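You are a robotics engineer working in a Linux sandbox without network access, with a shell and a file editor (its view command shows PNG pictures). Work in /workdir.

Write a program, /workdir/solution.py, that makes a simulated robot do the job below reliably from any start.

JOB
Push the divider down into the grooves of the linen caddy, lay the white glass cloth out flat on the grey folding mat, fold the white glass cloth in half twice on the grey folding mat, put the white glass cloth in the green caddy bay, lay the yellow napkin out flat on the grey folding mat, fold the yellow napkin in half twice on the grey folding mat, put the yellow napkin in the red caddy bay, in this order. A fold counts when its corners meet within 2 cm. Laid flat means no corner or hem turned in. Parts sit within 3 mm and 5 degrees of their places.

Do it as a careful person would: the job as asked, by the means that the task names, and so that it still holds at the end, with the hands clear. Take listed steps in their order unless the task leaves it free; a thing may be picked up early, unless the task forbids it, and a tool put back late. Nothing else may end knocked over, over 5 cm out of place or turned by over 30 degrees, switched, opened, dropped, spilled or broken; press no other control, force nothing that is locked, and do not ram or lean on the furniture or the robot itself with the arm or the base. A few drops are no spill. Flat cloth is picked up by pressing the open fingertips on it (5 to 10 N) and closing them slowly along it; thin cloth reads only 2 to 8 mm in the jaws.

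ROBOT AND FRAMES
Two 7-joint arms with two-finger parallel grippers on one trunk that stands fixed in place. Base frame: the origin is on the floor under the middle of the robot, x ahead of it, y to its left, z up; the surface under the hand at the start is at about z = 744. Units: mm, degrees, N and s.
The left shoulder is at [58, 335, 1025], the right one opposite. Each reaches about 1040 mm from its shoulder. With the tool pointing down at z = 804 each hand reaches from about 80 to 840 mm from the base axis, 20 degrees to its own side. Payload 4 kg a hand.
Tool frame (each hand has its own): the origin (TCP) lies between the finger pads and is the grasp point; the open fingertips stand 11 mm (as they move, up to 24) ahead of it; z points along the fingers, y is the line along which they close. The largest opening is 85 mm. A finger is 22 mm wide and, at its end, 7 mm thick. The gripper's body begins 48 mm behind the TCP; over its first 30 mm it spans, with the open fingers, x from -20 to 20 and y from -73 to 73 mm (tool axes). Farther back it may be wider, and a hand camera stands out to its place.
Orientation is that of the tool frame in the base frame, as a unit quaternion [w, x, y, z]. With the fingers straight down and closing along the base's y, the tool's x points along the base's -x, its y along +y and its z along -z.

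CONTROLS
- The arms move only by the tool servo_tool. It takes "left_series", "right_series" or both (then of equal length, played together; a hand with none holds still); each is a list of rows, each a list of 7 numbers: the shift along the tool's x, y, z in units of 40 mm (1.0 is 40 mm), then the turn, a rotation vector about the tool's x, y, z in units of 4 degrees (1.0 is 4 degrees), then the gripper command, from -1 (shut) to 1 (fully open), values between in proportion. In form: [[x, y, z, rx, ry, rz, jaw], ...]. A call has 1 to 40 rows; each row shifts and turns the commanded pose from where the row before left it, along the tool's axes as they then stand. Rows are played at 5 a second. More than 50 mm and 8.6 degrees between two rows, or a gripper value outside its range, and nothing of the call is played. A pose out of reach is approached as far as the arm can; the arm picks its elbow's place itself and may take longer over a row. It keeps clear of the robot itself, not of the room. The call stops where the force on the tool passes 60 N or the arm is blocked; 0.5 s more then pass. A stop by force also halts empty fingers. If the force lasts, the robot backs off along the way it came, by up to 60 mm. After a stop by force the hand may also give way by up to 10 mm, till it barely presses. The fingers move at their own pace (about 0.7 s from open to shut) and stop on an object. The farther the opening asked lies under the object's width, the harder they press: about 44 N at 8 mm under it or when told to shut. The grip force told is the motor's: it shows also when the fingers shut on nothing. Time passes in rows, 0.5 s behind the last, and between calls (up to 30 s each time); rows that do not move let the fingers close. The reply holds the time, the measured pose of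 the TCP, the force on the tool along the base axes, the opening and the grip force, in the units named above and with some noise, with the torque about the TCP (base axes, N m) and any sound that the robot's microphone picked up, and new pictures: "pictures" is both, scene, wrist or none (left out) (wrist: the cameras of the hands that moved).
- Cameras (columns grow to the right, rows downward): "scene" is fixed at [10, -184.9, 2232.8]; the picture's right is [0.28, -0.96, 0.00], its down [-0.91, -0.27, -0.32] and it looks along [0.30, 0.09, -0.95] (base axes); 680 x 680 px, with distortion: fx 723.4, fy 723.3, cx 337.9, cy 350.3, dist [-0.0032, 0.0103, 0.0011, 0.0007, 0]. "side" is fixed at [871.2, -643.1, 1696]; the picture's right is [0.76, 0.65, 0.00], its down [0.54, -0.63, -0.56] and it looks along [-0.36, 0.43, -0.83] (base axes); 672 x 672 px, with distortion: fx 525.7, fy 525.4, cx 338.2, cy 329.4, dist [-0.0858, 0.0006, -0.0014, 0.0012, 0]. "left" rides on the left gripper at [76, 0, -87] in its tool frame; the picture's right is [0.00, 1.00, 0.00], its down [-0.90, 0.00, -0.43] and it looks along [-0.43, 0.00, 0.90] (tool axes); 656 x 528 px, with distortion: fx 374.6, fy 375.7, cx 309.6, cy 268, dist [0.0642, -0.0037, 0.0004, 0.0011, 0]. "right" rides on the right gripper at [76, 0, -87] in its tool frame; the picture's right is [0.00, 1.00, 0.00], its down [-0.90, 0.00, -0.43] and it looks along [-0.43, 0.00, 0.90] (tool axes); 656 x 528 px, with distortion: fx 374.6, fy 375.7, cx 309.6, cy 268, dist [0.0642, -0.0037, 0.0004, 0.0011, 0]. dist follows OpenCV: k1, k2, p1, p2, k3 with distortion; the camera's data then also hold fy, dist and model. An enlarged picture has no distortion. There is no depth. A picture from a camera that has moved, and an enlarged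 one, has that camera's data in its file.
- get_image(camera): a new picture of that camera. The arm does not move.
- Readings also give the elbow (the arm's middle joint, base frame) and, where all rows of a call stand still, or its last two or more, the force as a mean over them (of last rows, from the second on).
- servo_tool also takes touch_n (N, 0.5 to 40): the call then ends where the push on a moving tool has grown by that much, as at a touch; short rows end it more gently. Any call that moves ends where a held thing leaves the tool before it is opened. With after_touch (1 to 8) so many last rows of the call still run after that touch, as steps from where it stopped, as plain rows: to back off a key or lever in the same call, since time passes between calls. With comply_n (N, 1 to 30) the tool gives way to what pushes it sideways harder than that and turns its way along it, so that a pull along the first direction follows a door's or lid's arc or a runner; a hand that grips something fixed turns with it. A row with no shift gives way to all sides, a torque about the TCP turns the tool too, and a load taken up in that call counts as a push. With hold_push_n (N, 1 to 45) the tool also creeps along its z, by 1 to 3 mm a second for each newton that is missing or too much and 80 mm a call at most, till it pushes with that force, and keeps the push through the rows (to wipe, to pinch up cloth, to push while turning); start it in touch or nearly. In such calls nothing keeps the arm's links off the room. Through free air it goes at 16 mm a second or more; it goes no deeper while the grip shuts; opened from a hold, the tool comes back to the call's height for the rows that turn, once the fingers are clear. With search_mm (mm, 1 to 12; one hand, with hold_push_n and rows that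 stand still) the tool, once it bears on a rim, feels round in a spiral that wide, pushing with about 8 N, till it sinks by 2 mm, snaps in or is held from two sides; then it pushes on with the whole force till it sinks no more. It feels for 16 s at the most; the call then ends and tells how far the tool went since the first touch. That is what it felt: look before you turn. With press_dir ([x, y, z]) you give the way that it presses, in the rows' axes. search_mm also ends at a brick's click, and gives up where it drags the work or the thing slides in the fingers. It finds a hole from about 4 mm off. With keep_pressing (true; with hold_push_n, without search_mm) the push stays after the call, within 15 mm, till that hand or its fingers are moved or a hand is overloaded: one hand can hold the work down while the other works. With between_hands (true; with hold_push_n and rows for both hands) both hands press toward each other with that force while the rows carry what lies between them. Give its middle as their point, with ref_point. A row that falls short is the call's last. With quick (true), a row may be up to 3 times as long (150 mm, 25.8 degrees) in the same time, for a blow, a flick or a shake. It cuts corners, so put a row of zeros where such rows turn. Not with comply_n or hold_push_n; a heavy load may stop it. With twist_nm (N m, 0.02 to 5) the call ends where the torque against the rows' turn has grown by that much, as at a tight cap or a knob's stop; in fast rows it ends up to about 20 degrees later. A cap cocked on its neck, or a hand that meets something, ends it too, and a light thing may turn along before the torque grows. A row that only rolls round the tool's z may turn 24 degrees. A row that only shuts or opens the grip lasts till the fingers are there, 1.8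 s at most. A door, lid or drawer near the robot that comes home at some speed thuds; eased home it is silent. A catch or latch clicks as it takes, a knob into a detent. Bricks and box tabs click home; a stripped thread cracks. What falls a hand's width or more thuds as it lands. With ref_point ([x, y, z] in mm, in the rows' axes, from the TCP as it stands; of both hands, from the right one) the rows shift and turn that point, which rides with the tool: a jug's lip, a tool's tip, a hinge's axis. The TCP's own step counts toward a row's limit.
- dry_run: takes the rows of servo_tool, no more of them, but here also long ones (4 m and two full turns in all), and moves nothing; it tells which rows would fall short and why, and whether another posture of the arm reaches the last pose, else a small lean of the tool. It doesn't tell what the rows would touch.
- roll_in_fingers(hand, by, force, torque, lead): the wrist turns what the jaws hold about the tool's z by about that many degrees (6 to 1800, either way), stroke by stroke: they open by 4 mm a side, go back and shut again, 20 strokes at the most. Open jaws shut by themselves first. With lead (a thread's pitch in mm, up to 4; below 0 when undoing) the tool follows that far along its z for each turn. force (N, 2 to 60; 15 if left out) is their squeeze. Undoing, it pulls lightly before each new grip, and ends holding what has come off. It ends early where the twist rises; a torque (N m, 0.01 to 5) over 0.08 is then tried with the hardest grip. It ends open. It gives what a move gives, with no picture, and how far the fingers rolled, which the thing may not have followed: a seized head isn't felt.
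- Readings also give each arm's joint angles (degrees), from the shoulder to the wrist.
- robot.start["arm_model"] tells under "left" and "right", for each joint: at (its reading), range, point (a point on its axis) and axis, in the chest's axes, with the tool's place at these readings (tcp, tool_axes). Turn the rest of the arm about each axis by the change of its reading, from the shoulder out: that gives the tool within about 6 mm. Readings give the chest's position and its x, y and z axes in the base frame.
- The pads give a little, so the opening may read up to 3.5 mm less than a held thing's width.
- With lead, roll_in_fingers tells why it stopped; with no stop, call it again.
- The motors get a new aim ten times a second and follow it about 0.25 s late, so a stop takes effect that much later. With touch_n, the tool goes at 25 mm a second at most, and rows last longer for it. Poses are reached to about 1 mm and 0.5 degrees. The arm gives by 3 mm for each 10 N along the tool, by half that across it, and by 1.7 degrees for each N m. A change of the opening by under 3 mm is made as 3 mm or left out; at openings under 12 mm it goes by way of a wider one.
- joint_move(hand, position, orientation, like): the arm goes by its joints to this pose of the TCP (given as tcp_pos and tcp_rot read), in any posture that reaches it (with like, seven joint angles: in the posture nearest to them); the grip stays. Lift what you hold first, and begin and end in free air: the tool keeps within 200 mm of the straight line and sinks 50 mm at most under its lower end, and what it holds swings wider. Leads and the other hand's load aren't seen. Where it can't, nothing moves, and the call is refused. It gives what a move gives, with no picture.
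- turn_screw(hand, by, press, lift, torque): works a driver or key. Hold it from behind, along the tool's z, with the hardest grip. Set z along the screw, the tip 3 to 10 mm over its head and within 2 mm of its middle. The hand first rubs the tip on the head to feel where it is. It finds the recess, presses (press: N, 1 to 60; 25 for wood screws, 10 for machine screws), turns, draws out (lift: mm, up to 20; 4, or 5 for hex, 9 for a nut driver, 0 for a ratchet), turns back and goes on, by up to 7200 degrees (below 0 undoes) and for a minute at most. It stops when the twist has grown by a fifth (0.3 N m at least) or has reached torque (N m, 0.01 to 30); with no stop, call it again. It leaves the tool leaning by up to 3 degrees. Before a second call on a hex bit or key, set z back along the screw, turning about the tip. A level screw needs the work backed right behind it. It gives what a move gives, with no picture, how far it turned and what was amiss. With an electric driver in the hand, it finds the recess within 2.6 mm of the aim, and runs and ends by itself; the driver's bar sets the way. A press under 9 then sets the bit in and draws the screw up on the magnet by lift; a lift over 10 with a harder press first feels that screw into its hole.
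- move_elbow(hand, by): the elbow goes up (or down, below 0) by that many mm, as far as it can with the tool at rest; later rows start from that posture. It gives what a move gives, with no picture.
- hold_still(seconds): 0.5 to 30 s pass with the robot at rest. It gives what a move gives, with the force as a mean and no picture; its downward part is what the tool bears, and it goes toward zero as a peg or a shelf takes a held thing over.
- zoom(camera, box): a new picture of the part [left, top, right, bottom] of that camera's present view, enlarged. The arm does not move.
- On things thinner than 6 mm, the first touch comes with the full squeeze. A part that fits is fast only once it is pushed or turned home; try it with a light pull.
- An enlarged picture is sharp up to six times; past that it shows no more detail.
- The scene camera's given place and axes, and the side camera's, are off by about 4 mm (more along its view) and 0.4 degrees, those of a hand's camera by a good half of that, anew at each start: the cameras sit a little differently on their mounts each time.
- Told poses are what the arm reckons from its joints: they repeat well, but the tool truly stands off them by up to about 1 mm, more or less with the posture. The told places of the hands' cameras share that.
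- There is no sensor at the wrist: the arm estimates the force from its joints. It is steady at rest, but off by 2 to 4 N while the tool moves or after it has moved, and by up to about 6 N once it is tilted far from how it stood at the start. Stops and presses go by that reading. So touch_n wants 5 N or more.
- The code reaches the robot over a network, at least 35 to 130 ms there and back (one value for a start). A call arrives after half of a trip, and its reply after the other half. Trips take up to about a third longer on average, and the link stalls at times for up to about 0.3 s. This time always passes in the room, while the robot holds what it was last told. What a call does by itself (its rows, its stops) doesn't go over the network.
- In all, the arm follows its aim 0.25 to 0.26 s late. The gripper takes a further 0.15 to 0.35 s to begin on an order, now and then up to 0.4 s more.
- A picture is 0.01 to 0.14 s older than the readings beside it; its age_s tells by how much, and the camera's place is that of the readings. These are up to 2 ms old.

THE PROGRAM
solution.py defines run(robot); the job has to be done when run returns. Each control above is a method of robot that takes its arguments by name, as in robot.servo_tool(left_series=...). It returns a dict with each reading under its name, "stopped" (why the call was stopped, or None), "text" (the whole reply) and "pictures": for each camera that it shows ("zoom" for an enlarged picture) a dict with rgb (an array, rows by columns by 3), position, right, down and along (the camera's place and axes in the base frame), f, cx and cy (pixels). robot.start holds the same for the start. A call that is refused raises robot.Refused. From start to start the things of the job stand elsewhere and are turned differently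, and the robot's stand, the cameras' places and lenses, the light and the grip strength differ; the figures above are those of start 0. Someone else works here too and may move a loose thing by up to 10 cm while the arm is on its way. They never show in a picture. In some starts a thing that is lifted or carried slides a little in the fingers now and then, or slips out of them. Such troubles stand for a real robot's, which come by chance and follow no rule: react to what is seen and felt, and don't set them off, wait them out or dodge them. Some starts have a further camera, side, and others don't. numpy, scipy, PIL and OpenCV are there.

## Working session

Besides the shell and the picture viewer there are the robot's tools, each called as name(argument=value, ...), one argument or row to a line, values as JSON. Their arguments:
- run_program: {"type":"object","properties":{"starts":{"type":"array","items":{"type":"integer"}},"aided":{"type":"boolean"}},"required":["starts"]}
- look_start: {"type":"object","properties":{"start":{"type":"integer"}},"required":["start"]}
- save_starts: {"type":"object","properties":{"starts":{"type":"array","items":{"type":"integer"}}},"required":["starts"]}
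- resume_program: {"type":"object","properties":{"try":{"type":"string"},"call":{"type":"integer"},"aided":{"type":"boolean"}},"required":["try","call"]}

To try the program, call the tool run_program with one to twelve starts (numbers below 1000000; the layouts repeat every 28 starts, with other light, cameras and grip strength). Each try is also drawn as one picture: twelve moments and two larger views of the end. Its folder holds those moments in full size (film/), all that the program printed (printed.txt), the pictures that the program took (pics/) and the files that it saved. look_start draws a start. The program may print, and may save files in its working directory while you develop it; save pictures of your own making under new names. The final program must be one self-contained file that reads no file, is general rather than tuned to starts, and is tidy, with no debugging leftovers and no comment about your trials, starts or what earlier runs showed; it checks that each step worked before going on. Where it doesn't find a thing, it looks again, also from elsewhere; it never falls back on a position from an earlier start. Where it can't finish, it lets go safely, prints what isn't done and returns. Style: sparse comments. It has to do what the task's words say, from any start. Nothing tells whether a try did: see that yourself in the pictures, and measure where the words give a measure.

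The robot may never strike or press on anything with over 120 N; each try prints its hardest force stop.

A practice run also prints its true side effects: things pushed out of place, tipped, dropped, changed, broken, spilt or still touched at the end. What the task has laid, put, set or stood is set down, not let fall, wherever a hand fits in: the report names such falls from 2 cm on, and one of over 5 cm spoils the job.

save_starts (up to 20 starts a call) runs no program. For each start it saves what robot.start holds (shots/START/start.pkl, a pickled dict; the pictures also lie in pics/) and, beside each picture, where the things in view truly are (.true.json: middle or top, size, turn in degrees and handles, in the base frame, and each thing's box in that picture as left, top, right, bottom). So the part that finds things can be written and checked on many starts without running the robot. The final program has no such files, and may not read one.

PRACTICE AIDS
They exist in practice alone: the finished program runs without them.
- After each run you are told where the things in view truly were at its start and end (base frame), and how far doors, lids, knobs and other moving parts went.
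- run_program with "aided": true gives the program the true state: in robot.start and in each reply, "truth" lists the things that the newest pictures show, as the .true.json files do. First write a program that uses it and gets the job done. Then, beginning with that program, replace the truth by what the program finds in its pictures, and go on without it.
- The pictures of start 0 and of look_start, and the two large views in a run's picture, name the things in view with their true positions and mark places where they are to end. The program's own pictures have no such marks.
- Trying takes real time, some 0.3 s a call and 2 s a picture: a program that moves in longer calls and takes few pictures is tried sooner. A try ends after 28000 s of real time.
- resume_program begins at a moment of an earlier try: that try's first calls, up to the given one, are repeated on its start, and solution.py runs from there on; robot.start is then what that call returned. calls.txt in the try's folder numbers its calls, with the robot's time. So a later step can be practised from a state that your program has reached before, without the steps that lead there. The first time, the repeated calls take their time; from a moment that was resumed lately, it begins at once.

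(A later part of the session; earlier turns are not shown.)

```bash
cd /workdir && cat src/sight.py src/room.py
```

```text
class View:
    """One wrist picture with its camera model and its colours relative to the mat's grey."""

    def __init__(self, picture, mount, grey):
        axes = np.array([picture["right"], picture["down"], picture["along"]], float)
        self.picture = picture
        self.eye = np.array(picture["position"], float) + mount[:3] @ axes
        self.axes = Rotation.from_rotvec(mount[3:], degrees=True).as_matrix() @ axes
        self.f = np.array([picture["f"], picture.get("fy", picture["f"])], float)
        self.centre = np.array([picture["cx"], picture["cy"]], float)
        self.dist = np.array(picture.get("dist", [0] * 5), float)
        self.grey = grey
        self.rgb = cv2.GaussianBlur(np.asarray(picture["rgb"], np.float32), (0, 0), 0.7) + 2

    def slopes(self, points):
        q = (np.asarray(points, float) - self.eye) @ self.axes.T
        return np.clip(q[..., :2] / np.maximum(q[..., 2:], 1e-3), -1.5, 1.5)

    def pixels(self, points):
        x, y = np.moveaxis(self.slopes(points), -1, 0)
        k1, k2, p1, p2, k3 = self.dist
        r = x * x + y * y
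        gain = 1 + r * (k1 + r * (k2 + r * k3))
        u = x * gain + 2 * p1 * x * y + p2 * (r + 2 * x * x)
        v = y * gain + 2 * p2 * x * y + p1 * (r + 2 * y * y)
        return np.stack([u, v], -1) * self.f + self.centre

    def shows(self, points):
        x, y = np.moveaxis(self.slopes(points), -1, 0)
        p = self.pixels(points)
        size = np.array(self.rgb.shape[1::-1])
        fingers = (y > 0.11) & (abs(x) > 0.28) | (y > 0.58)
        return np.all((p > 1) & (p < size - 2), -1) & ~fingers

    def colours(self, points):
        return self.sample(self.pixels(points))

    def sample(self, pixels):
        u, v = np.moveaxis(pixels.astype(np.float32), -1, 0)
        return cv2.remap(self.rgb, u, v, cv2.INTER_LINEAR, borderMode=cv2.BORDER_REPLICATE) / self.grey


class Patch:
    """What one or more views show at an array of points, sorted into materials."""

    def __init__(self, views, points):
        self.points = points
        self.rgb = np.ones(points.shape)
        self.seen = np.zeros(points.shape[:2], bool)
        for view in views:
            fresh = view.shows(points) & ~self.seen
            self.rgb[fresh] = view.colours(points)[fresh]
            self.seen |= fresh
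        self.logs = np.log(self.rgb)
        r, g, b = np.moveaxis(self.logs, -1, 0)
        red, blue, self.warmth = r - g, b - g, r - b
        self.pallor = self.warmth + 0.12 * g
        kinds = {
            "mat": (self.pallor < 0.15) & (g > -1.2),
            "white": (self.pallor >= 0.15) & (self.warmth < 0.37) & (red > -0.15) & (g > -0.3),
            "yellow": (blue < -0.72) & (red > 0) & (red < 0.45) & (g > -0.5),
            "green": red < -0.25,
            "red": (red > 0.8) & (blue > -0.45),
            "wood": (self.warmth > 0.37) & (blue > -0.7) & (red > 0) & (red < 0.5),
            "any": True,
        }
        self.mask = {kind: mask & self.seen for kind, mask in kinds.items()}

    def share(self, kind, size):
        """Mean over a box: 1 where the material shows, -1 where another does, 0 where nothing is seen."""
        step = norm(self.points[1, 0] - self.points[0, 0])
        return ndimage.uniform_filter(2.0 * self.mask[kind] - self.seen, np.round(np.divide(size, step)), mode="constant")

    def blob(self, kind, among=True):
        mask = ndimage.binary_opening(self.mask[kind] & among, np.ones((3, 3)))
        labels, count = ndimage.label(mask)
        if not count:
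            return mask
        return ndimage.binary_fill_holes(labels == 1 + np.argmax(np.bincount(labels.ravel())[1:]))


def grid(middle, half, z, step, way=X):
    """Points on a level; rows advance along way, columns to its left."""
    s, t = (np.arange(-h, h + step / 2, step) for h in half)
    return at(middle, z) + s[:, None, None] * way + t[None, :, None] * left_of(way)


def best_pose(views, around, half, z, step, angles, score):
    """The score, place and direction at which score(patch) peaks."""
    found = []
    for angle in angles:
        patch = Patch(views, grid(around, (half, half), z, step, toward(angle)))
        scores = score(patch)
        best = np.unravel_index(np.argmax(scores), scores.shape)
        found.append((scores[best], patch.points[best], toward(angle)))
    return max(found, key=lambda entry: entry[0])


def edge_points(view, middle, out, half, inner, outer, weights, reach=9.0):
    """Points where material inner gives way to outer, near a line that faces out."""
    step = 0.25
    along = np.arange(-half, half + 1, 2.0)
    across = np.arange(-reach - 4, reach + 4, step)
    patch = Patch([view], middle + along[:, None, None] * left_of(out) + across[None, :, None] * out)
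    slope = ndimage.gaussian_filter(patch.rgb @ weights, (1.5, 3), order=(0, 1))
    found = []
    for i in range(2, len(along) - 2, 3):
        j = 16 + int(np.argmax(slope[i, 16:-16]))
        if patch.mask[inner][i, j - 12] and (patch.mask[outer] & ~patch.mask[inner])[i, j + 12]:
            found.append(patch.points[i, j])
    return np.array(found).reshape(-1, 3)


def robust(residuals, start):
    return optimize.least_squares(residuals, start, loss="soft_l1", f_scale=0.4).x


class Eyes:
    def __init__(self, arms):
        self.arms = arms
        self.mount = {h: np.zeros(6) for h in HANDS}
        self.grey = {h: np.ones(3) for h in HANDS}

    def view(self, h, picture=None):
        return View(picture or self.arms.now["pictures"][h], self.mount[h], self.grey[h])

    def vantage(self, h, point, height, yaw=180.0, opening=OPEN):
        """A pose whose camera looks straight down on the point, or as near as the arm gets."""
        frame = leaned(upright(yaw), toward(yaw), 25)
        return self.arms.drawn_in(h, at(point, MAT_TOP + height) - frame @ CAMERA, frame), frame, opening

    def look(self, h, *how):
        self.arms.travel({h: self.vantage(h, *how)}, pictures="wrist")
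        return self.view(h)

    def overview(self, h, point, height):
        """Looks with the point in the middle of the part of the picture that the fingers leave clear."""
        for back in range(0, 400, 10):
            frame = leaned(upright(180), -X, 10 + math.degrees(math.atan2(back, height)))
            place = at(point - X * back, MAT_TOP + height) - frame @ CAMERA
            if self.arms.spare_reach(h, place, frame) > 10:
                break
        self.arms.travel({h: (place, frame, OPEN)}, pictures="wrist")
        return self.view(h)

    def survey(self, middle=(560.0, 0.0)):
        self.arms.travel({h: self.vantage(h, at(middle, 0) + SIDE[h] * 330 * Y, 600) for h in HANDS},
                         pictures="wrist")
        return [self.view(h) for h in HANDS]

    def balance(self):
        """Takes the bluest part of the table's middle, the mat, as each camera's grey."""
        for h in HANDS:
            self.grey[h] = np.ones(3)
            patch = Patch([self.view(h)], grid((580, -80), (190, 280), MAT_TOP, 4))
            warmth = ndimage.uniform_filter(patch.warmth, 5)[patch.seen]
            self.grey[h] = np.median(patch.rgb[patch.seen][warmth < np.percentile(warmth, 20)], 0)
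        return [self.view(h) for h in HANDS]

    def find_mat(self, views):
        patch = Patch(views[::-1], grid((560, -60), (380, 560), MAT_TOP, 4))
        score = ndimage.uniform_filter(patch.mask["mat"] * 1.0 - patch.mask["wood"], MAT_SIZE // 4, mode="constant")
        best = np.unravel_index(np.argmax(score), score.shape)
        return patch.points[best] if score[best] > 0.5 else None

    def table_edge(self, views, mat):
        patch = Patch(views[::-1], grid(mat - X * 240 - Y * 60, (64, 120), TABLE, 2))
        wood = (patch.mask["wood"] & (patch.logs[..., 1] > -0.3)).sum(1) > patch.seen.sum(1) / 2
        return patch.points[len(wood) - 3 - np.argmin(wood[-4::-1]), 0, 0]

    def calibrate(self, h, mat, pictures):
        """Fits a camera's mount to the mat's edges; several pictures give the mat's place too."""
        sides = [(sign * axis, MAT_SIZE[i] / 2, MAT_SIZE[1 - i] / 2) for i, axis in enumerate((X, Y)) for sign in (1, -1)]
        marks = []
        for picture in pictures:
            view = self.view(h, picture)
            for out, distance, half in sides:
                points = edge_points(view, mat + out * distance, out, half - 12, "mat", "wood", (1, 0, -1), 14)
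                if len(points) > 20:
                    marks.append((picture, np.c_[view.slopes(points), np.ones(len(points))], out, distance))
        if len(marks) < 2 * len(pictures):
            return None

        def residuals(p):
            parts = [p[3:6] / 4, p[6:] / (0.4, 0.4, 0.02), (p[:3] - start[:3]) * (20 if len(pictures) == 1 else 0)]
            for picture, slopes, out, distance in marks:
                view = View(picture, p[3:], None)
                rays = slopes @ view.axes
                points = view.eye + rays * (MAT_TOP - view.eye[2]) / rays[:, 2:]
                parts.append(((points - at(p, 0)) @ turned(UP, p[2]) @ out - distance) * (2 / len(rays)) ** 0.5)
            return np.concatenate(parts)

        start = np.r_[mat[:2], np.zeros(7)]
        fit = robust(residuals, start)
        self.mount[h] = fit[3:]
        return at(fit, MAT_TOP)


class Outline:
    """The largest piece of one cloth's colour, as points on a level."""

    def __init__(self, patch, kind, among=True):
        blob = patch.blob(kind, among)
        self.points = patch.points[blob]
        self.cell = norm(patch.points[1, 0] - patch.points[0, 0]) ** 2
        self.area = len(self.points) * self.cell
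        self.whole = blob.any() and ndimage.binary_erosion(patch.seen, iterations=2)[blob].mean() > 0.999

    def middle(self):
        return self.points.mean(0)

    def axis(self, near):
        """The direction of the sides that run most nearly along near."""
        angle = cv2.minAreaRect(self.points[:, :2].astype(np.float32))[2]
        return max((toward(angle + 90 * k) for k in range(4)), key=lambda way: way @ near)

    def corners(self, way):
        """Near left, near right, far right and far left, looking along way."""
        diagonals = [s * way + t * left_of(way) for s, t in ((-1, 1), (-1, -1), (1, -1), (1, 1))]
        return np.array([self.points[np.argsort(self.points @ d)[-3:]].mean(0) + d for d in diagonals])

    def corner_angle(self, corner):
        return 360 * self.cell * np.sum(np.linalg.norm(self.points - corner, axis=1) < 20) / (math.pi * 20 ** 2)

    def edge(self, point, way, half):
        """Where a band through the point leaves the cloth."""
        offsets = self.points - point
        return point + way * np.percentile(offsets[abs(offsets @ left_of(way)) < half] @ way, 99.7)


class Caddy:
    """Its middle, the line of its grooves and the way from its middle to the green bay."""

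    def __init__(self, middle, to_green):
        self.middle = at(middle, CADDY_FLOOR)
        self.to_green = unit(flat(to_green))
        self.line = outward(left_of(self.to_green))

    def bay(self, colour):
        return self.middle + self.to_green * BAY_OFFSET * (1 if colour == "green" else -1)

    def off_walls(self, points):
        offsets = abs((points - self.middle) @ np.c_[self.to_green, self.line]) - CADDY_HALF + 4
        return abs(offsets.max(-1))

    @classmethod
    def spot(cls, views, around, filled=False):
        def score(patch):
            patch.mask["green"] |= patch.mask["white"] & filled
            green, red = (patch.share(colour, (174, 2 * FLOOR_HALF)) for colour in ("green", "red"))
            return np.roll(green, -20, 0) + np.roll(red, 20, 0)

        share, middle, to_green = best_pose(views, around, 380, CADDY_FLOOR, BAY_OFFSET / 20, range(0, 360, 4), score)
        return cls(middle, to_green) if share > 0.7 else None

    def refined(self, view):
        """Fits the pose to the borders of the two coloured floors."""
        fit = self
        for reach in (12.0, 3.0):
            marks = []
            for colour, sign, weights in (("green", 1, (1, -1, 0)), ("red", -1, (-0.3, 1, 0))):
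                inward = -sign * fit.to_green
                sides = [(fit.middle - inward * FLOOR_GAP, inward, 90, -FLOOR_GAP)]
                sides += [(fit.bay(colour) + s * fit.line * FLOOR_HALF, s * fit.line, 65, FLOOR_HALF) for s in (1, -1)]
                for middle, out, half, distance in sides:
                    marks.append((edge_points(view, middle, out, half, colour, "any", weights, reach), out, distance))
            if min(len(marks[i][0]) + len(marks[i + 3][0]) for i in range(3)) < 8:
                return None
            x, y, turn = robust(lambda p: np.concatenate(
                [(points - at(p, 0)) @ turned(UP, p[2]) @ out - distance for points, out, distance in marks]),
                np.r_[fit.middle[:2], 0])
            fit = Caddy((x, y), turned(UP, turn) @ fit.to_green)
        return fit


def board_poses(p):
    """Feet and axes (along, across, up) for rows of x, y, lowest z, yaw, pitch and roll."""
    axes = Rotation.from_euler("ZYX", p[:, 3:], degrees=True).as_matrix()
    corners = DIVIDER_OUTLINE @ axes.transpose(0, 2, 1)
    feet = p[:, :3] - axes[:, :, 2] * (DIVIDER_HEIGHT / 2, DIVIDER_HEIGHT / 2, 0)
    feet[:, 2] += 4 * abs(axes[:, 2, 1]) - corners[..., 2].min(1)
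    return feet, axes


def board_fit(view, feet, axes, gap):
    """For each pose, how well the divider's outline runs between dark brown and something else."""
    corners = feet[:, None] + DIVIDER_OUTLINE @ axes.transpose(0, 2, 1)
    start = view.pixels(corners)
    sides = np.roll(start, -1, 1) - start
    out = sides[..., ::-1] * (1, -1)
    out *= np.sign((out * start).sum((1, 2), keepdims=True)) / (np.linalg.norm(out, axis=-1, keepdims=True) + 1e-6)
    thickness = abs(((view.pixels(corners + 4 * axes[:, None, :, 1]) - start) * out).sum(-1, keepdims=True))
    side, t = np.divmod(np.cumsum(np.repeat(1 / RIM_SAMPLES, RIM_SAMPLES)) - 0.03, 1)
    side = side.astype(int)
    rim = (start + out * thickness)[:, side] + sides[:, side] * t[:, None]
    outer = np.log(view.sample(rim + out[:, side] * gap))
    inner = np.log(view.sample(rim - out[:, side] * np.minimum(gap, thickness[:, side] + 2)))
    r, g, b = np.moveaxis(inner, -1, 0)
    brown = np.minimum.reduce([r - g - 0.08, 0.85 - r + g, g - b - 0.02, 0.4 - g]).clip(0, 0.1) * 10
    return (brown * np.tanh(1.5 * np.linalg.norm(outer - inner, axis=-1))).mean(1)


def locate_divider(views, caddy, around, reach, standing, seed=0):
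    """Score, foot and axes of the divider, however it stands or lies."""
    def misfit(p, gap):
        feet, axes = board_poses(p.T)
        in_wall = np.all([caddy.off_walls(feet + axes[:, :, 0] * along) < 14 for along in (-45, 45)], 0)
        behind = (feet[:, 0] > caddy.middle[0] + 185) & (abs(feet[:, 1] - caddy.middle[1]) < 220)
        return 0.5 * (in_wall | behind) - np.mean([board_fit(view, feet, axes, gap) for view in views], 0)

    def search(bounds, gap, size, rounds):
        return optimize.differential_evolution(misfit, bounds, (gap,), "rand1bin", rounds, size, tol=0, polish=False,
                                               recombination=0.9, mutation=(0.2, 0.6), seed=seed, vectorized=True,
                                               updating="deferred")

    def polish(p):
        slack = np.array([7, 7, 3, 4, 8, 10]) * (1, 1, p[4] != 0, 1, p[4] != 0, p[5] != 0)
        return search(np.c_[p - slack, p + slack], 1.5, 25, 80)

    place = [(c - reach, c + reach) for c in around[:2]]
    kinds = [[(745, 745), (0, 180), (0, 0), (0, 0)]]
    if not standing:
        kinds += [[(739, 749), (0, 180), (-22, 22), (0, 0)]]
        kinds += [[(739, 749), (yaw, yaw + 180), (-22, 22), (60, 120)] for yaw in (0, 180)]
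    fit = min((polish(search(place + kind, 4, 70, 150).x) for kind in kinds), key=lambda fit: fit.fun)
    feet, axes = board_poses(fit.x[None])
    return -fit.fun, feet[0], axes[0]


class Room:
    """The robot with what it knows of the mat and the caddy."""

    def __init__(self, robot):
        self.arms = Arms(robot)
        self.eyes = Eyes(self.arms)
        self.mat = self.caddy = self.edge = None

    def get_bearings(self):
        for h in HANDS:
            self.arms.unwind(h, (430, SIDE[h] * 330, 1020))
        for middle in ((560, 0), (480, -100), (620, 100)):
            self.eyes.survey(middle)
            views = self.eyes.balance()
            mat = self.eyes.find_mat(views)
            if mat is None:
                continue
            self.caddy = self.caddy or Caddy.spot(views[::-1], mat - 400 * Y)
            pictures = [self.eyes.look("right", mat + toward(yaw) * 50, 400, yaw).picture for yaw in (90, 180, 270)]
            self.mat = self.eyes.calibrate("right", mat, pictures)
            if self.mat is not None and self.caddy:
                self.edge = self.eyes.table_edge(views, self.mat)
                self.park("right")
                self.eyes.calibrate("left", self.mat, [self.eyes.overview("left", self.mat + Y * 120, 560).picture])
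                self.park("left")
                return
        raise Trouble("the mat or the caddy can't be found")

    def find_caddy(self, aside=0.0, opening=OPEN, filled=False):
        """Measures the caddy anew with the right hand's camera."""
        for height in (330, 330, 520, 330):
            point = self.caddy.middle - self.caddy.line * 70 + self.caddy.to_green * aside
            view = self.eyes.look("right", point, height, heading(self.caddy.line) + 180, opening)
            rough = Caddy.spot([view], self.caddy.middle, filled)
            fit = rough and rough.refined(view)
            log('caddy', height, rough and I(rough.middle), fit and (I(fit.middle), round(heading(fit.line))), thing(self.arms, 'linen') and thing(self.arms, 'linen')['centre'])
            import pickle; pickle.dump((dict(view.picture), self.eyes.mount['right'], view.grey, self.caddy.middle, thing(self.arms, 'linen')), open('caddy%d.pkl' % self.arms.now['clock'], 'wb'))
            self.caddy = fit or rough or self.caddy
            if (fit or filled and rough) and height < 400:
                return self.caddy
        raise Trouble("the caddy can't be found")

    def park(self, h):
        place = np.array([430, self.mat[1] + SIDE[h] * 400, 980])
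        if norm(self.arms.place(h) - place) > 10:
            self.arms.travel({h: (place, upright(180), OPEN)})
            if max(abs(self.arms.now[h + "_joint angles"][i]) for i in (2, 4)) > 50:
                log('unwind', h, I(self.arms.now[h + "_joint angles"]))
                self.arms.unwind(h, place)

    def withdraw(self):
        """Sets down what the hands still hold, opens them and lifts them clear."""
        arms = self.arms
        for h in HANDS:
            with contextlib.suppress(arms.robot.Refused):
                if arms.opening[h] == SHUT and arms.width(h) > 0.8:
                    arms.move({h: (at(arms.place(h), TABLE + TIP),)}, step=10, touch_n=6)
                arms.grip([h], OPEN)
                arms.move({h: (at(arms.place(h), max(arms.place(h)[2], 930)),)})
```

```bash
cd /workdir && cat src/divider.py; cat dev/e48.py; echo ------; cat dev/e50.py; echo -----; cat /tmp/f.py
```

```text
def standing(way):
    return np.c_[way, left_of(way), UP]


class Hold:
    """A hand's pose on the divider, in the board's axes (along, across, up) from the middle of its foot."""

    def __init__(self, arms, h, place, frame):
        self.arms, self.h, self.place, self.frame = arms, h, np.array(place, float), frame

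    def pose(self, foot, axes, opening=SHUT):
        return foot + axes @ self.place, axes @ self.frame, opening

    def goal(self, *pose):
        return {self.h: self.pose(*pose)}

    def foot(self):
        return self.arms.place(self.h) - self.arms.frame(self.h) @ self.frame.T @ self.place

    def firm(self):
        return 4 < self.arms.width(self.h) < 11

    def close(self, **options):
        stages = [self.arms.pose(self.h, opening=w) for w in (40, 32, 24, 18, 13, SHUT, SHUT)]
        self.arms.follow({self.h: stages}, **options)
        return self.firm()

    def let_go(self):
        self.arms.grip([self.h], 50)
        self.arms.shift([self.h], UP * 70)


class Divider:
    """Takes the divider from where it stands or has fallen and seats it in the caddy's grooves."""

    def __init__(self, room):
        self.room, self.arms, self.eyes = room, room.arms, room.eyes
        self.near = room.mat + X * 235
        self.untouched = True

    def fit(self):
        for _ in range(7):
            foot, axes = self.find()
            self.near, self.untouched = foot, False
            if abs(axes[2, 1]) > 0.5:
                self.set_up(foot, axes)
            elif hold := self.pick(foot, axes):
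                if axes[2, 2] < 0.999:
                    self.stand_on_mat(hold)
                elif self.insert(hold) and self.press_home():
                    return
        raise Trouble("the divider won't go into its grooves")

    def find(self):
        views = []
        for i, offset in enumerate(((-140, -70), (20, -70), (-110, 30), (-60, -130), (-180, -30))):
            views.append(self.eyes.look("right", self.near + at(offset, 0), 420, 270))
            if i == 0 and not self.untouched:
                continue
            score, foot, axes = locate_divider(views[-3:], self.room.caddy, self.near, 130 + 10 * i, i == 0, i)
            log('locate', i, round(score, 2), I(foot + axes[:, 2] * 35), I(axes[:, 0] * 100), I(axes[:, 2] * 100), thing(self.arms, 'divider'))
            if score < 0.59 - 0.03 * i:
                continue
            way = outward(axes[:, 0])
            axes = np.c_[way, np.cross(axes[:, 2], way), axes[:, 2]]
            if axes[2, 2] < 0.999:
                return foot, axes
            view = self.eyes.look("right", foot + left_of(way) * 130 - way * 75, 350, heading(way) + 180)
            score, foot, axes = locate_divider([view], self.room.caddy, foot, 15, True)
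            log('  close', round(score, 2), np.round(foot + axes[:, 2] * 35, 1))
            if score > 0.57:
                return foot, standing(outward(axes[:, 0]))
        raise Trouble("the divider can't be found")

    def plan(self, foot, axes):
        """The least slanted hold in reach; tipping the board a little toward the robot gains reach."""
        options = itertools.product(range(0, 21), range(0, 51, 5), (0, 15, 30))
        for tip, lean, offset in sorted(options, key=lambda o: o[0] / 3 + (o[1] / 40) ** 2 + o[2] / 40):
            hold = Hold(self.arms, "right", (-offset, 0, 57), leaned(upright(180), -X, lean))
            tipped = turned(-axes[:, 0], tip) @ axes
            if self.arms.spare_reach("right", *hold.pose(foot, tipped)[:2]) > 3:
                return hold, tipped
        raise Trouble("the divider is out of reach")

    def pick(self, foot, axes):
        arms = self.arms
        hold, tipped = self.plan(foot, axes)
        up = tipped[:, 2]
        arms.travel(hold.goal(foot + up * 45, tipped, 50), 890)
        blocked = arms.move(hold.goal(foot, tipped, 50), touch_n=14)["stopped"]
        if blocked or not hold.close():
            hold.let_go()
            return None
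        arms.move(hold.goal(foot + up * 30, tipped), step=10)
        arms.move(hold.goal(at(foot - X * 30, 812), standing(unit(flat(axes[:, 0])))), step=20)
        return hold if hold.firm() else None

    def stand_on_mat(self, hold):
        self.near, axes = self.room.mat - Y * 20, standing(toward(70))
        if self.carry(hold, self.near + UP * 45, axes):
            self.arms.move(hold.goal(self.near - UP * 8, axes), step=5, touch_n=6)
        hold.let_go()

    def carry(self, hold, foot, axes):
        """Whether the board arrives; if not, it lies a little way back along the path."""
        start = hold.foot()
        self.arms.travel(hold.goal(foot, axes), 880, step=30)
        if not hold.firm():
            way_back = flat(start - hold.foot())
            self.near = hold.foot() + unit(way_back) * min(80, norm(way_back))
        return hold.firm()

    def set_up(self, foot, axes):
        """The right hand lifts the lying board by its edges, the left takes it over and stands it on the mat."""
        arms, up = self.arms, axes[:, 2]
        face = axes[:, 1] * np.sign(axes[2, 1])
        axes = np.c_[np.cross(face, up), face, up]
        edges = Hold(arms, "right", (0, 12, 35), -np.c_[X, UP, Y])
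        arms.travel(edges.goal(foot + face * 30, axes, OPEN), 890)
        if arms.move(edges.goal(foot - face * 12, axes, OPEN), step=5, touch_n=6)["stopped"]:
            arms.shift(["right"], face * 5)
        arms.grip(["right"], SHUT)
        log('flat', grips(arms), I(edges.foot() - foot))
        if not 64 < arms.width("right") < 74:
            arms.grip(["right"], OPEN)
            arms.shift(["right"], UP * 70)
            clear = unit(flat(self.room.mat - foot)) * 70
            arms.drag("right", foot + up * 35 + face * 7, clear, 6, 8)
            self.near = foot + clear
            return
        edges.place = (arms.place("right") - foot) @ axes
        foot, axes = np.array([480, self.room.mat[1] / 2, 850]), turned(X, -45) @ standing(-X)
        faces = Hold(arms, "left", (-75, 0, 42), upright(0))
        arms.travel(edges.goal(foot, axes), 880)
        self.near = edges.foot()
        arms.travel(faces.goal(foot + axes[:, 2] * 70, axes, 45), 950)
        arms.move(faces.goal(foot, axes, 45), step=15)
        faces.close(comply_n=6)
        log('taken', grips(arms), I(arms.force('left')))
        if arms.width("left") > 4:
            arms.grip(["right"], OPEN)
            arms.shift(["right"], axes[:, 1] * 90)
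            self.room.park("right")
            self.stand_on_mat(Hold(arms, "left", (75, 0, 42), upright(180)))
            self.room.park("left")
        else:
            faces.let_go()
            self.room.park("left")
            lying = turned(X, -90) @ standing(-X)
            arms.travel(edges.goal(self.room.mat + UP * 30, lying))
            arms.move(edges.goal(self.room.mat - UP * 10, lying), step=5, touch_n=6)
            arms.move({"right": (arms.place("right") + UP * 2, None, OPEN)})
            self.near = edges.foot()

    def insert(self, hold):
        """One end goes into its groove and against the wall, then the other end follows."""
        arms, caddy = self.arms, self.room.caddy
        if not self.carry(hold, at(caddy.middle, 830), standing(caddy.line)):
            hold.let_go()
            return False
        caddy = self.room.find_caddy(35, SHUT)

        def goal(along, depth, tilt):
            axes = turned(left_of(caddy.line), tilt) @ standing(caddy.line)
            corner = at(caddy.middle, CADDY_RIM - depth) + caddy.line * (DIVIDER_HALF + along)
            return hold.goal(corner - axes[:, 0] * DIVIDER_HALF, axes)

        steps = (((-2.5, -32, 3), {}), ((-2.5, 8, 3), {"touch_n": 10}), ((3.0, 8, 3), {"step": 3}),
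                 ((2.0, 8, 0), {"turn": 1, "touch_n": 12}), ((2.0, 33, 0), {"touch_n": 12}))
        for (along, depth, tilt), options in steps:
            self.near = hold.foot()
            if not hold.firm():
                hold.let_go()
                return False
            if along == 3.0:
                depth = min(depth, CADDY_RIM - hold.foot()[2] + 5)
            r = arms.move(goal(along, depth, tilt), **options)
            log('step', r['stopped'] and 'touch', np.round(hold.foot() - caddy.middle, 1), I(arms.force('right')))
        down = [float(c) for c in arms.frame("right").T @ -UP]
        arms.follow({"right": [arms.pose("right")] * 8}, hold_push_n=18, press_dir=down)
        log('pushed', np.round(hold.foot() - caddy.middle, 1))
        if hold.firm() and hold.foot()[2] > CADDY_RIM - 7:
            arms.shift(["right"], UP * 45)
            self.stand_on_mat(hold)
            return False
        hold.let_go()
        return True

    def press_home(self):
        arms, caddy = self.arms, self.room.caddy
        seated = DIVIDER_FOOT + DIVIDER_HEIGHT
        arms.travel({"right": (at(caddy.middle, seated + TIP + 30), closing_along(caddy.line), SHUT)})
        if arms.shift(["right"], -UP * 38, step=6, touch_n=6)["stopped"]:
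            arms.press(["right"], 28, 8)
        top = arms.tip("right")[2]
        log('top', top)
        arms.shift(["right"], UP * 60)
        return abs(top - seated) < 2.5

def shots(c, tag):
    import pickle
    C = corners(c.arms, c.colour); u = left_of(c.way); p = C.mean(0); d = unit(c.way + u); b = c.arms
    c.room.park('right')
    frame = upright(325); eye = at(p - d * 120, 745 + 230)
    place = eye - frame @ CAMERA
    if b.out_of_reach('left', place, frame, 3): log('shot out of reach', I(place))
    b.travel({'left': (place, frame, OPEN)}, pictures='wrist'); v = c.eyes.view('left')
    px = v.pixels(at(p + d * 45, 750)); r = 150
    zr = b.robot.zoom(camera='left', box=[int(max(0, px[0] - r)), int(max(0, px[1] - r * .8)), int(min(655, px[0] + r)), int(min(527, px[1] + r * .8))])
    pickle.dump(dict(C=C, way=c.way, picture=dict(v.picture), zoom=dict(zr['pictures']['zoom']), mount=c.eyes.mount['left'], grey=v.grey), open('close_%s_%s%d.pkl' % (c.colour, tag, b.now['clock']), 'wb'))
    c.room.park('left')

def square_up(c):
    v = c.way; u = left_of(v); M = np.array([-v, -u]).T; b = c.arms; W = c.depth / 2
    shots(c, 'fold')
    for k in range(2):
        C = corners(b, c.colour); G = (C - C.mean(0)) @ M
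        if max(norm(p - q) for p in C for q in C) > 60: break
        fan = (G[0, 1] + G[3, 1] - G[1, 1] - G[2, 1]) / 2; top = G[0, 1] - G[1:, 1].mean() + 3
        if G[3, 1] - G[2, 1] > 6 and fan > 6: spot, by = (28, W - 42), -min(fan, 20)
        elif fan < -6 and top < 0: spot, by = (28, W - 29), min(-fan, -top, 20)
        elif abs(top) > 4: spot, by = (28, 55), -np.clip(top, -15, 15)
        else: break
        log('NUDGE', spot, round(by))
        b.drag('right', at(C[0] + v * spot[0] + u * spot[1], 751), -u * by, 5, 3)
        c.see(350, MAT_TOP + 7)
    C = corners(b, c.colour); c.tries += 1
    ok = max(norm(p - q) for p in C for q in C) < 20 and not (c.force and c.tries == 1)
    if not ok and c.tries == 1: log('REDO')
    return ok or c.tries > 1
Cloth.square_up = square_up

STARTS = [1, 2, 4, 8, 23, 25, 5, 7, 9, 10, 13, 15]
def run(robot):
    room = Room(robot); room.get_bearings(); n = STARTS.index(startno() % 28)
    try:
        if n < 6: Divider(room).fit()
        for k, args in enumerate((('white', 280, 360, 'green'), ('yellow', 302, 299, 'red'))):
            c = Cloth(room, *args); c.tries = 0; c.force = n >= 6 and k == n % 2
            c.V = dict(opening=(46, 54)[(n + k) % 2], rows=(5, 10)[n // 2 % 2])
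            log('VARIANT', c.colour, c.V)
            c.stow()
    except Trouble as t: log('TROUBLE', t)
    room.withdraw()
------

def shots(c, tag):
    import pickle
    b = c.arms; v = c.eyes.view('right'); px = v.pixels(c.near); r = 150
    zr = b.robot.zoom(camera='right', box=[int(max(0, px[0] - r)), int(max(0, px[1] - r * .8)), int(min(655, px[0] + r)), int(min(527, px[1] + r * .8))])
    pickle.dump(dict(C=corners(b, c.colour), way=c.way, colour=c.colour, near=c.near, picture=dict(v.picture), zoom=dict(zr['pictures']['zoom']), mount=c.eyes.mount['right'], grey=v.grey), open('close_%s_%s%d.pkl' % (c.colour, tag, b.now['clock']), 'wb'))

VS = [dict(slide=16, e_in=3), dict(gap=0, late=6), dict(slide=14, left=45, e_in=1)]
def run(robot):
    room = Room(robot); room.get_bearings(); n = startno() // 28
    c = Cloth(room, 'white', 280, 360, 'green'); c.V = VS[n % 3]; log('VARIANT', c.V)
    try:
        c.see(560, TABLE + 2); c.fold_across(); c.fold_along(); shots(c, 'fold')
        log('REDO'); c.open_out()
        for side in (-X, X):
            c.hang_and_drape(side); c.see(480, MAT_TOP + 1)
            if c.lies_flat(): break
            if c.outline.area < 0.8 * 280 * 360: return
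        else: return
        c.fold_across(); c.fold_along(); shots(c, 'fold')
    except (Trouble, Slip, robot.Refused) as t: log('TROUBLE', repr(t))
-----
import sys,glob,pickle; sys.path.insert(0,'/workdir')
from solution import *
P=pickle.load(open('/tmp/packets.pkl','rb'))
sp=lambda n:max(norm(p-q) for p in n['C'] for q in n['C'])
rows=[]
for n in sorted(P,key=sp):
    v=View(n['view']['picture'],n['view']['mount'],n['view']['grey']); way=n['way']; u=left_of(way)
    D,B={'white':(280,360),'yellow':(302,299)}[n['colour']]
    o=Outline(Patch([v],grid(n['points'].mean(0),(150,150),748,0.75)),n['colour']); Q=o.points@np.c_[way,u]
    s,t=Q.T; C=o.corners(u)  # near-left = c0 corner, near-right = nose hem, far-right = nose spine, far-left
    K=C@np.c_[way,u]
    def span(sel,x): return np.percentile(x[sel],99.8)-np.percentile(x[sel],0.2)
    s0=np.percentile(s,0.3); s1=np.percentile(s,99.7); t0=np.percentile(t,.3); t1=np.percentile(t,99.7)
    wend=span(s<s0+50,t)-D/2; wnose=span(s>s1-35,t)-D/2; wmid=span(abs(s-(s0+s1)/2)<10,t)-D/2
    lh=span(t<t0+50,s)-B/2; ls=span(t>t1-50,s)-B/2; lm=span(abs(t-(t0+t1)/2)<10,s)-B/2
    hull=cv2.convexHull(o.points[:,:2].astype(np.float32)); ha=cv2.contourArea(hull)
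    G=(n['C']-n['C'].mean(0))@np.array([-way,-u]).T
    d1=norm(C[0]-C[2])-math.hypot(D/2,B/2); d2=norm(C[1]-C[3])-math.hypot(D/2,B/2)
    rows.append((n['name'],n['colour'],sp(n),G,wend,wmid,wnose,lh,lm,ls,d1,d2,o.area/(D*B/4),ha/(D*B/4)))
    print('%-11s %s %3.0f  A %3.0f B %3.0f | wend %3.0f wmid %3.0f wnose %3.0f | lh %3.0f lm %3.0f ls %3.0f | d %3.0f %3.0f | %.3f %.3f'%(n['name'],n['colour'][0],sp(n),np.ptp(G[:,0]),np.ptp(G[:,1]),*rows[-1][4:]),I(G[:,0]),I(G[:,1]))
pickle.dump(rows,open('/tmp/rows.pkl','wb'))
```

```bash
cd /workdir && ls; ls tries | tail -5 2>/dev/null; cat dev/f5.sh; cat dev/f4.sh; cat dev/jd.py; dev/f5.sh 056 | cut -c1-170 | head -120
```

```text
__pycache__
dev
pics
runs
shots
solution.py
src
start0
#!/bin/bash
for d in $(ls -d /workdir/runs/$1_start* | sort -V); do [ -n "$2" ] && [[ ! " $2 " =~ " ${d##*_start} " ]] && continue; echo -n "== ${d##*_start} "; grep -A4 -E "spots" $d/log.txt | grep -E "shut|pinch " > /tmp/keep; (grep -nE "VARIANT|TROUBLE|SPREAD|spots|!!|Error|NUDGE|SLIP|flat\?|REACH|stage|hang s" $d/log.txt; grep -nFf /tmp/keep $d/log.txt) | sort -n | grep -vE "gate|down a|draped|gripped|shut" | sed 's/^[0-9]*:\[[0-9]*\] //; s/len.*t [0-9]*//; s/ at \[.*//; s/^white //; s/^yellow //; s/stopped in row//; s/; the commanded.*//; s/(the readings.*//; s/  stage//' | tr -d ",':" | cut -c1-100; done
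#!/bin/bash
for d in $(ls -d /workdir/runs/$1_start* | sort -V); do [ -n "$2" ] && [[ ! " $2 " =~ " ${d##*_start} " ]] && continue; echo "== ${d##*_start}"; grep -A2 -E "spots" $d/log.txt | grep -E "shut|pinch" > /tmp/keep; (grep -nE "VARIANT|TROUBLE|SPREAD|spots|!!|Error|NUDGE|REDO|SLIP|flat\?|REACH" $d/log.txt; grep -nFf /tmp/keep $d/log.txt) | sort -n | grep -vE "gate|down a|draped|gripped" | sed 's/^[0-9]*:\[[0-9]*\] //; s/len.*t [0-9]*//; s/ at \[.*//; s/^white //; s/^yellow //; s/stopped in row//; s/; the commanded.*//; s/(the readings.*//' | tr -d ",':" | cut -c1-100; done
# collects packet views (first 'see' after 'draped') with truth
import sys,glob,pickle; sys.path.insert(0,'/workdir')
from solution import *
def packets(runs):
    out=[]
    for r in runs:
        for d in sorted(glob.glob(f'/workdir/runs/{r}_start*')):
            N=[pickle.load(open(f,'rb')) for f in sorted(glob.glob(d+'/note*.pkl'))]
            for i,n in enumerate(N):
                if n['tag']=='draped' and i+1<len(N) and 'view' in N[i+1]:
                    m=N[i+1]; m['name']=d.split('/')[-1].replace('_start',':')+':%d'%i; out.append(m)
    return out
if __name__=='__main__':
    P=packets(['047','049','050','051','052','053','054','055','056']); pickle.dump(P,open('/tmp/packets.pkl','wb')); print(len(P), sum(p['colour']=='yellow' for p in P))
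== 11 VARIANT {slide 16 e_in 3}
spots gapL [9 1] gapR [1 14]  [[122 3] [-7 2]]
  pinch [(8.9 27.1) (1.9 26.2)]
  hang s [-30 -5 -10 -21] b [29 25 47 28] z [34 37 28 35] [(3.2 26.9) (1.9 26.7)]
see a [9 -14 4 1] b [-2 -6 13 -4] SPREAD 25
flat? [356 258 352 266] 0.931 [98 105 86 108]
flat? [359 270 326 266] 0.946 [102 104 95 107]
== 39 VARIANT {gap 0 late 6}
  !! 57.3  4 (left hand) the held thing left the tool
  !! 64.7  3 (left hand) the held thing left the tool
TROUBLE Slip()
== 67 VARIANT {slide 14 left 45 e_in 1}
spots gapL [9 -1] gapR [0 9]  [[122 2] [-10 1]]
  pinch [(0.0 25.4) (1.9 32.4)]
TROUBLE Slip()
== 95 VARIANT {slide 16 e_in 3}
spots gapL [9 1] gapR [2 13]  [[121 3] [-9 1]]
  pinch [(1.9 35.9) (1.9 35.5)]
  hang s [-5 9 6 -4] b [44 49 44 45] z [31 36 30 32] [(1.9 35.9) (1.9 35.4)]
see a [10 -10 -1 1] b [4 2 -6 0] SPREAD 20
flat? [323 267 359 277] 0.958 [89 104 99 106]
flat? [359 273 347 275] 0.99 [111 104 106 98]
spots gapL [8 -3] gapR [1 9]  [[118 2] [-12 1]]
  pinch [(7.2 20.4) (1.9 35.9)]
  hang s [-9 7 -2 -10] b [39 29 49 33] z [36 34 31 36] [(3.6 8.0) (1.9 35.6)]
see a [1 -1 3 -3] b [3 -4 8 -7] SPREAD 15
== 123 VARIANT {gap 0 late 6}
spots gapL [11 2] gapR [0 7]  [[120 3] [-11 1]]
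  pinch [(2.0 26.4) (2.0 26.4)]
  hang s [-20 -3 -8 -18] b [50 53 47 41] z [34 36 32 34] [(2.0 27.2) (2.0 27.4)]
see a [6 -7 -2 2] b [9 -2 -4 -3] SPREAD 17
flat? [357 276 348 276] 0.972 [96 99 93 99]
spots gapL [13 2] gapR [-1 7]  [[116 2] [-15 1]]
  pinch [(3.2 26.0) (2.0 26.7)]
  hang s [-20 -7 -17 -22] b [71 57 49 52] z [38 39 40 34] [(3.2 26.6) (2.0 27.1)]
see a [2 -3 -1 3] b [15 -1 -9 -4] SPREAD 24
== 151 VARIANT {slide 14 left 45 e_in 1}
spots gapL [10 1] gapR [2 10]  [[121 2] [-11 1]]
  pinch [(3.2 21.6) (2.4 21.7)]
  hang s [7 9 9 2] b [68 53 45 54] z [35 36 31 32] [(3.2 22.0) (2.4 22.1)]
see a [4 -5 -1 2] b [15 -4 -10 -1] SPREAD 25
flat? [336 273 342 251] 0.913 [99 102 94 121]
flat? [353 272 339 269] 0.961 [107 104 102 121]
== 179 VARIANT {slide 16 e_in 3}
spots gapL [10 -2] gapR [-1 9]  [[123 5] [-7 3]]
  pinch [(2.8 39.5) (2.0 39.8)]
  hang s [-24 -7 -12 -20] b [66 51 41 53] z [34 35 30 32] [(2.8 39.3) (2.0 40.1)]
see a [4 -5 -1 2] b [14 -3 -10 -2] SPREAD 25
flat? [310 276 360 265] 0.948 [110 132 97 101]
flat? [345 273 345 274] 0.966 [97 126 99 99]
== 207 VARIANT {gap 0 late 6}
spots gapL [14 1] gapR [1 7]  [[122 3] [-10 1]]
  pinch [(1.9 26.9) (1.9 26.9)]
  hang s [-24 -5 -12 -19] b [50 41 46 35] z [36 36 32 35] [(1.9 26.4) (1.9 26.6)]
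see a [6 -8 0 2] b [7 1 -1 -7] SPREAD 16
flat? [304 282 357 275] 0.951 [94 122 95 99]
flat? [355 271 352 275] 0.982 [93 105 104 108]
spots gapL [18 1] gapR [0 11]  [[118 4] [-15 -1]]
  !! 353.6  5 (left hand) the held thing left the tool
  pinch [(1.9 27.1) (1.9 26.6)]
  hang s [-14 6 -1 -16] b [51 47 46 37] z [37 42 35 37] [(1.9 26.3) (1.9 26.1)]
see a [7 -7 -3 3] b [7 -1 1 -7] SPREAD 16
== 235 VARIANT {slide 14 left 45 e_in 1}
spots gapL [12 1] gapR [2 12]  [[120 2] [-11 2]]
  pinch [(4.6 13.0) (1.9 35.5)]
  hang s [2 8 2 -3] b [65 51 46 52] z [33 35 30 31] [(3.0 35.8) (1.9 35.8)]
see a [6 -6 -1 1] b [12 -3 -7 -2] SPREAD 20
flat? [333 133 367 138] 0.485 [119 105 111 116]
== 263 VARIANT {slide 16 e_in 3}
spots gapL [1 3] gapR [0 17]  [[121 7] [-13 5]]
  pinch [(2.3 43.6) (2.0 43.5)]
  hang s [-21 19 -9 -21] b [21 24 37 39] z [42 50 31 35] [(2.3 44.3) (2.0 43.7)]
see a [13 -35 10 12] b [-5 -19 10 14] SPREAD 58
flat? [322 187 305 129] 0.554 [101 104 163 109]
== 291 VARIANT {gap 0 late 6}
spots gapL [16 1] gapR [0 7]  [[120 1] [-13 0]]
  pinch [(2.1 24.5) (2.3 24.6)]
  hang s [-8 2 -8 -12] b [49 47 43 39] z [33 36 32 33] [(2.1 25.4) (2.1 24.8)]
see a [8 -8 -1 1] b [6 2 -2 -6] SPREAD 17
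flat? [346 268 359 268] 0.966 [102 109 98 110]
spots gapL [22 5] gapR [0 6]  [[111 0] [-22 0]]
  pinch [(2.7 25.0) (2.1 24.7)]
  hang s [-20 6 -5 -9] b [35 39 36 28] z [42 38 35 37] [(2.3 25.0) (2.1 25.0)]
see a [-1 0 0 1] b [4 1 0 -5] SPREAD 10
== 319 VARIANT {slide 14 left 45 e_in 1}
spots gapL [8 -1] gapR [2 8]  [[121 2] [-8 1]]
  pinch [(2.2 28.0) (2.2 28.4)]
  hang s [-26 1 -12 -20] b [59 57 50 43] z [35 38 30 34] [(2.2 27.6) (2.2 27.7)]
see a [4 -8 1 2] b [10 0 -4 -6] SPREAD 16
flat? [322 268 354 273] 0.943 [76 106 104 101]
flat? [358 274 335 276] 0.95 [83 104 92 104]ls: cannot access 'tries': No such file or directory
```

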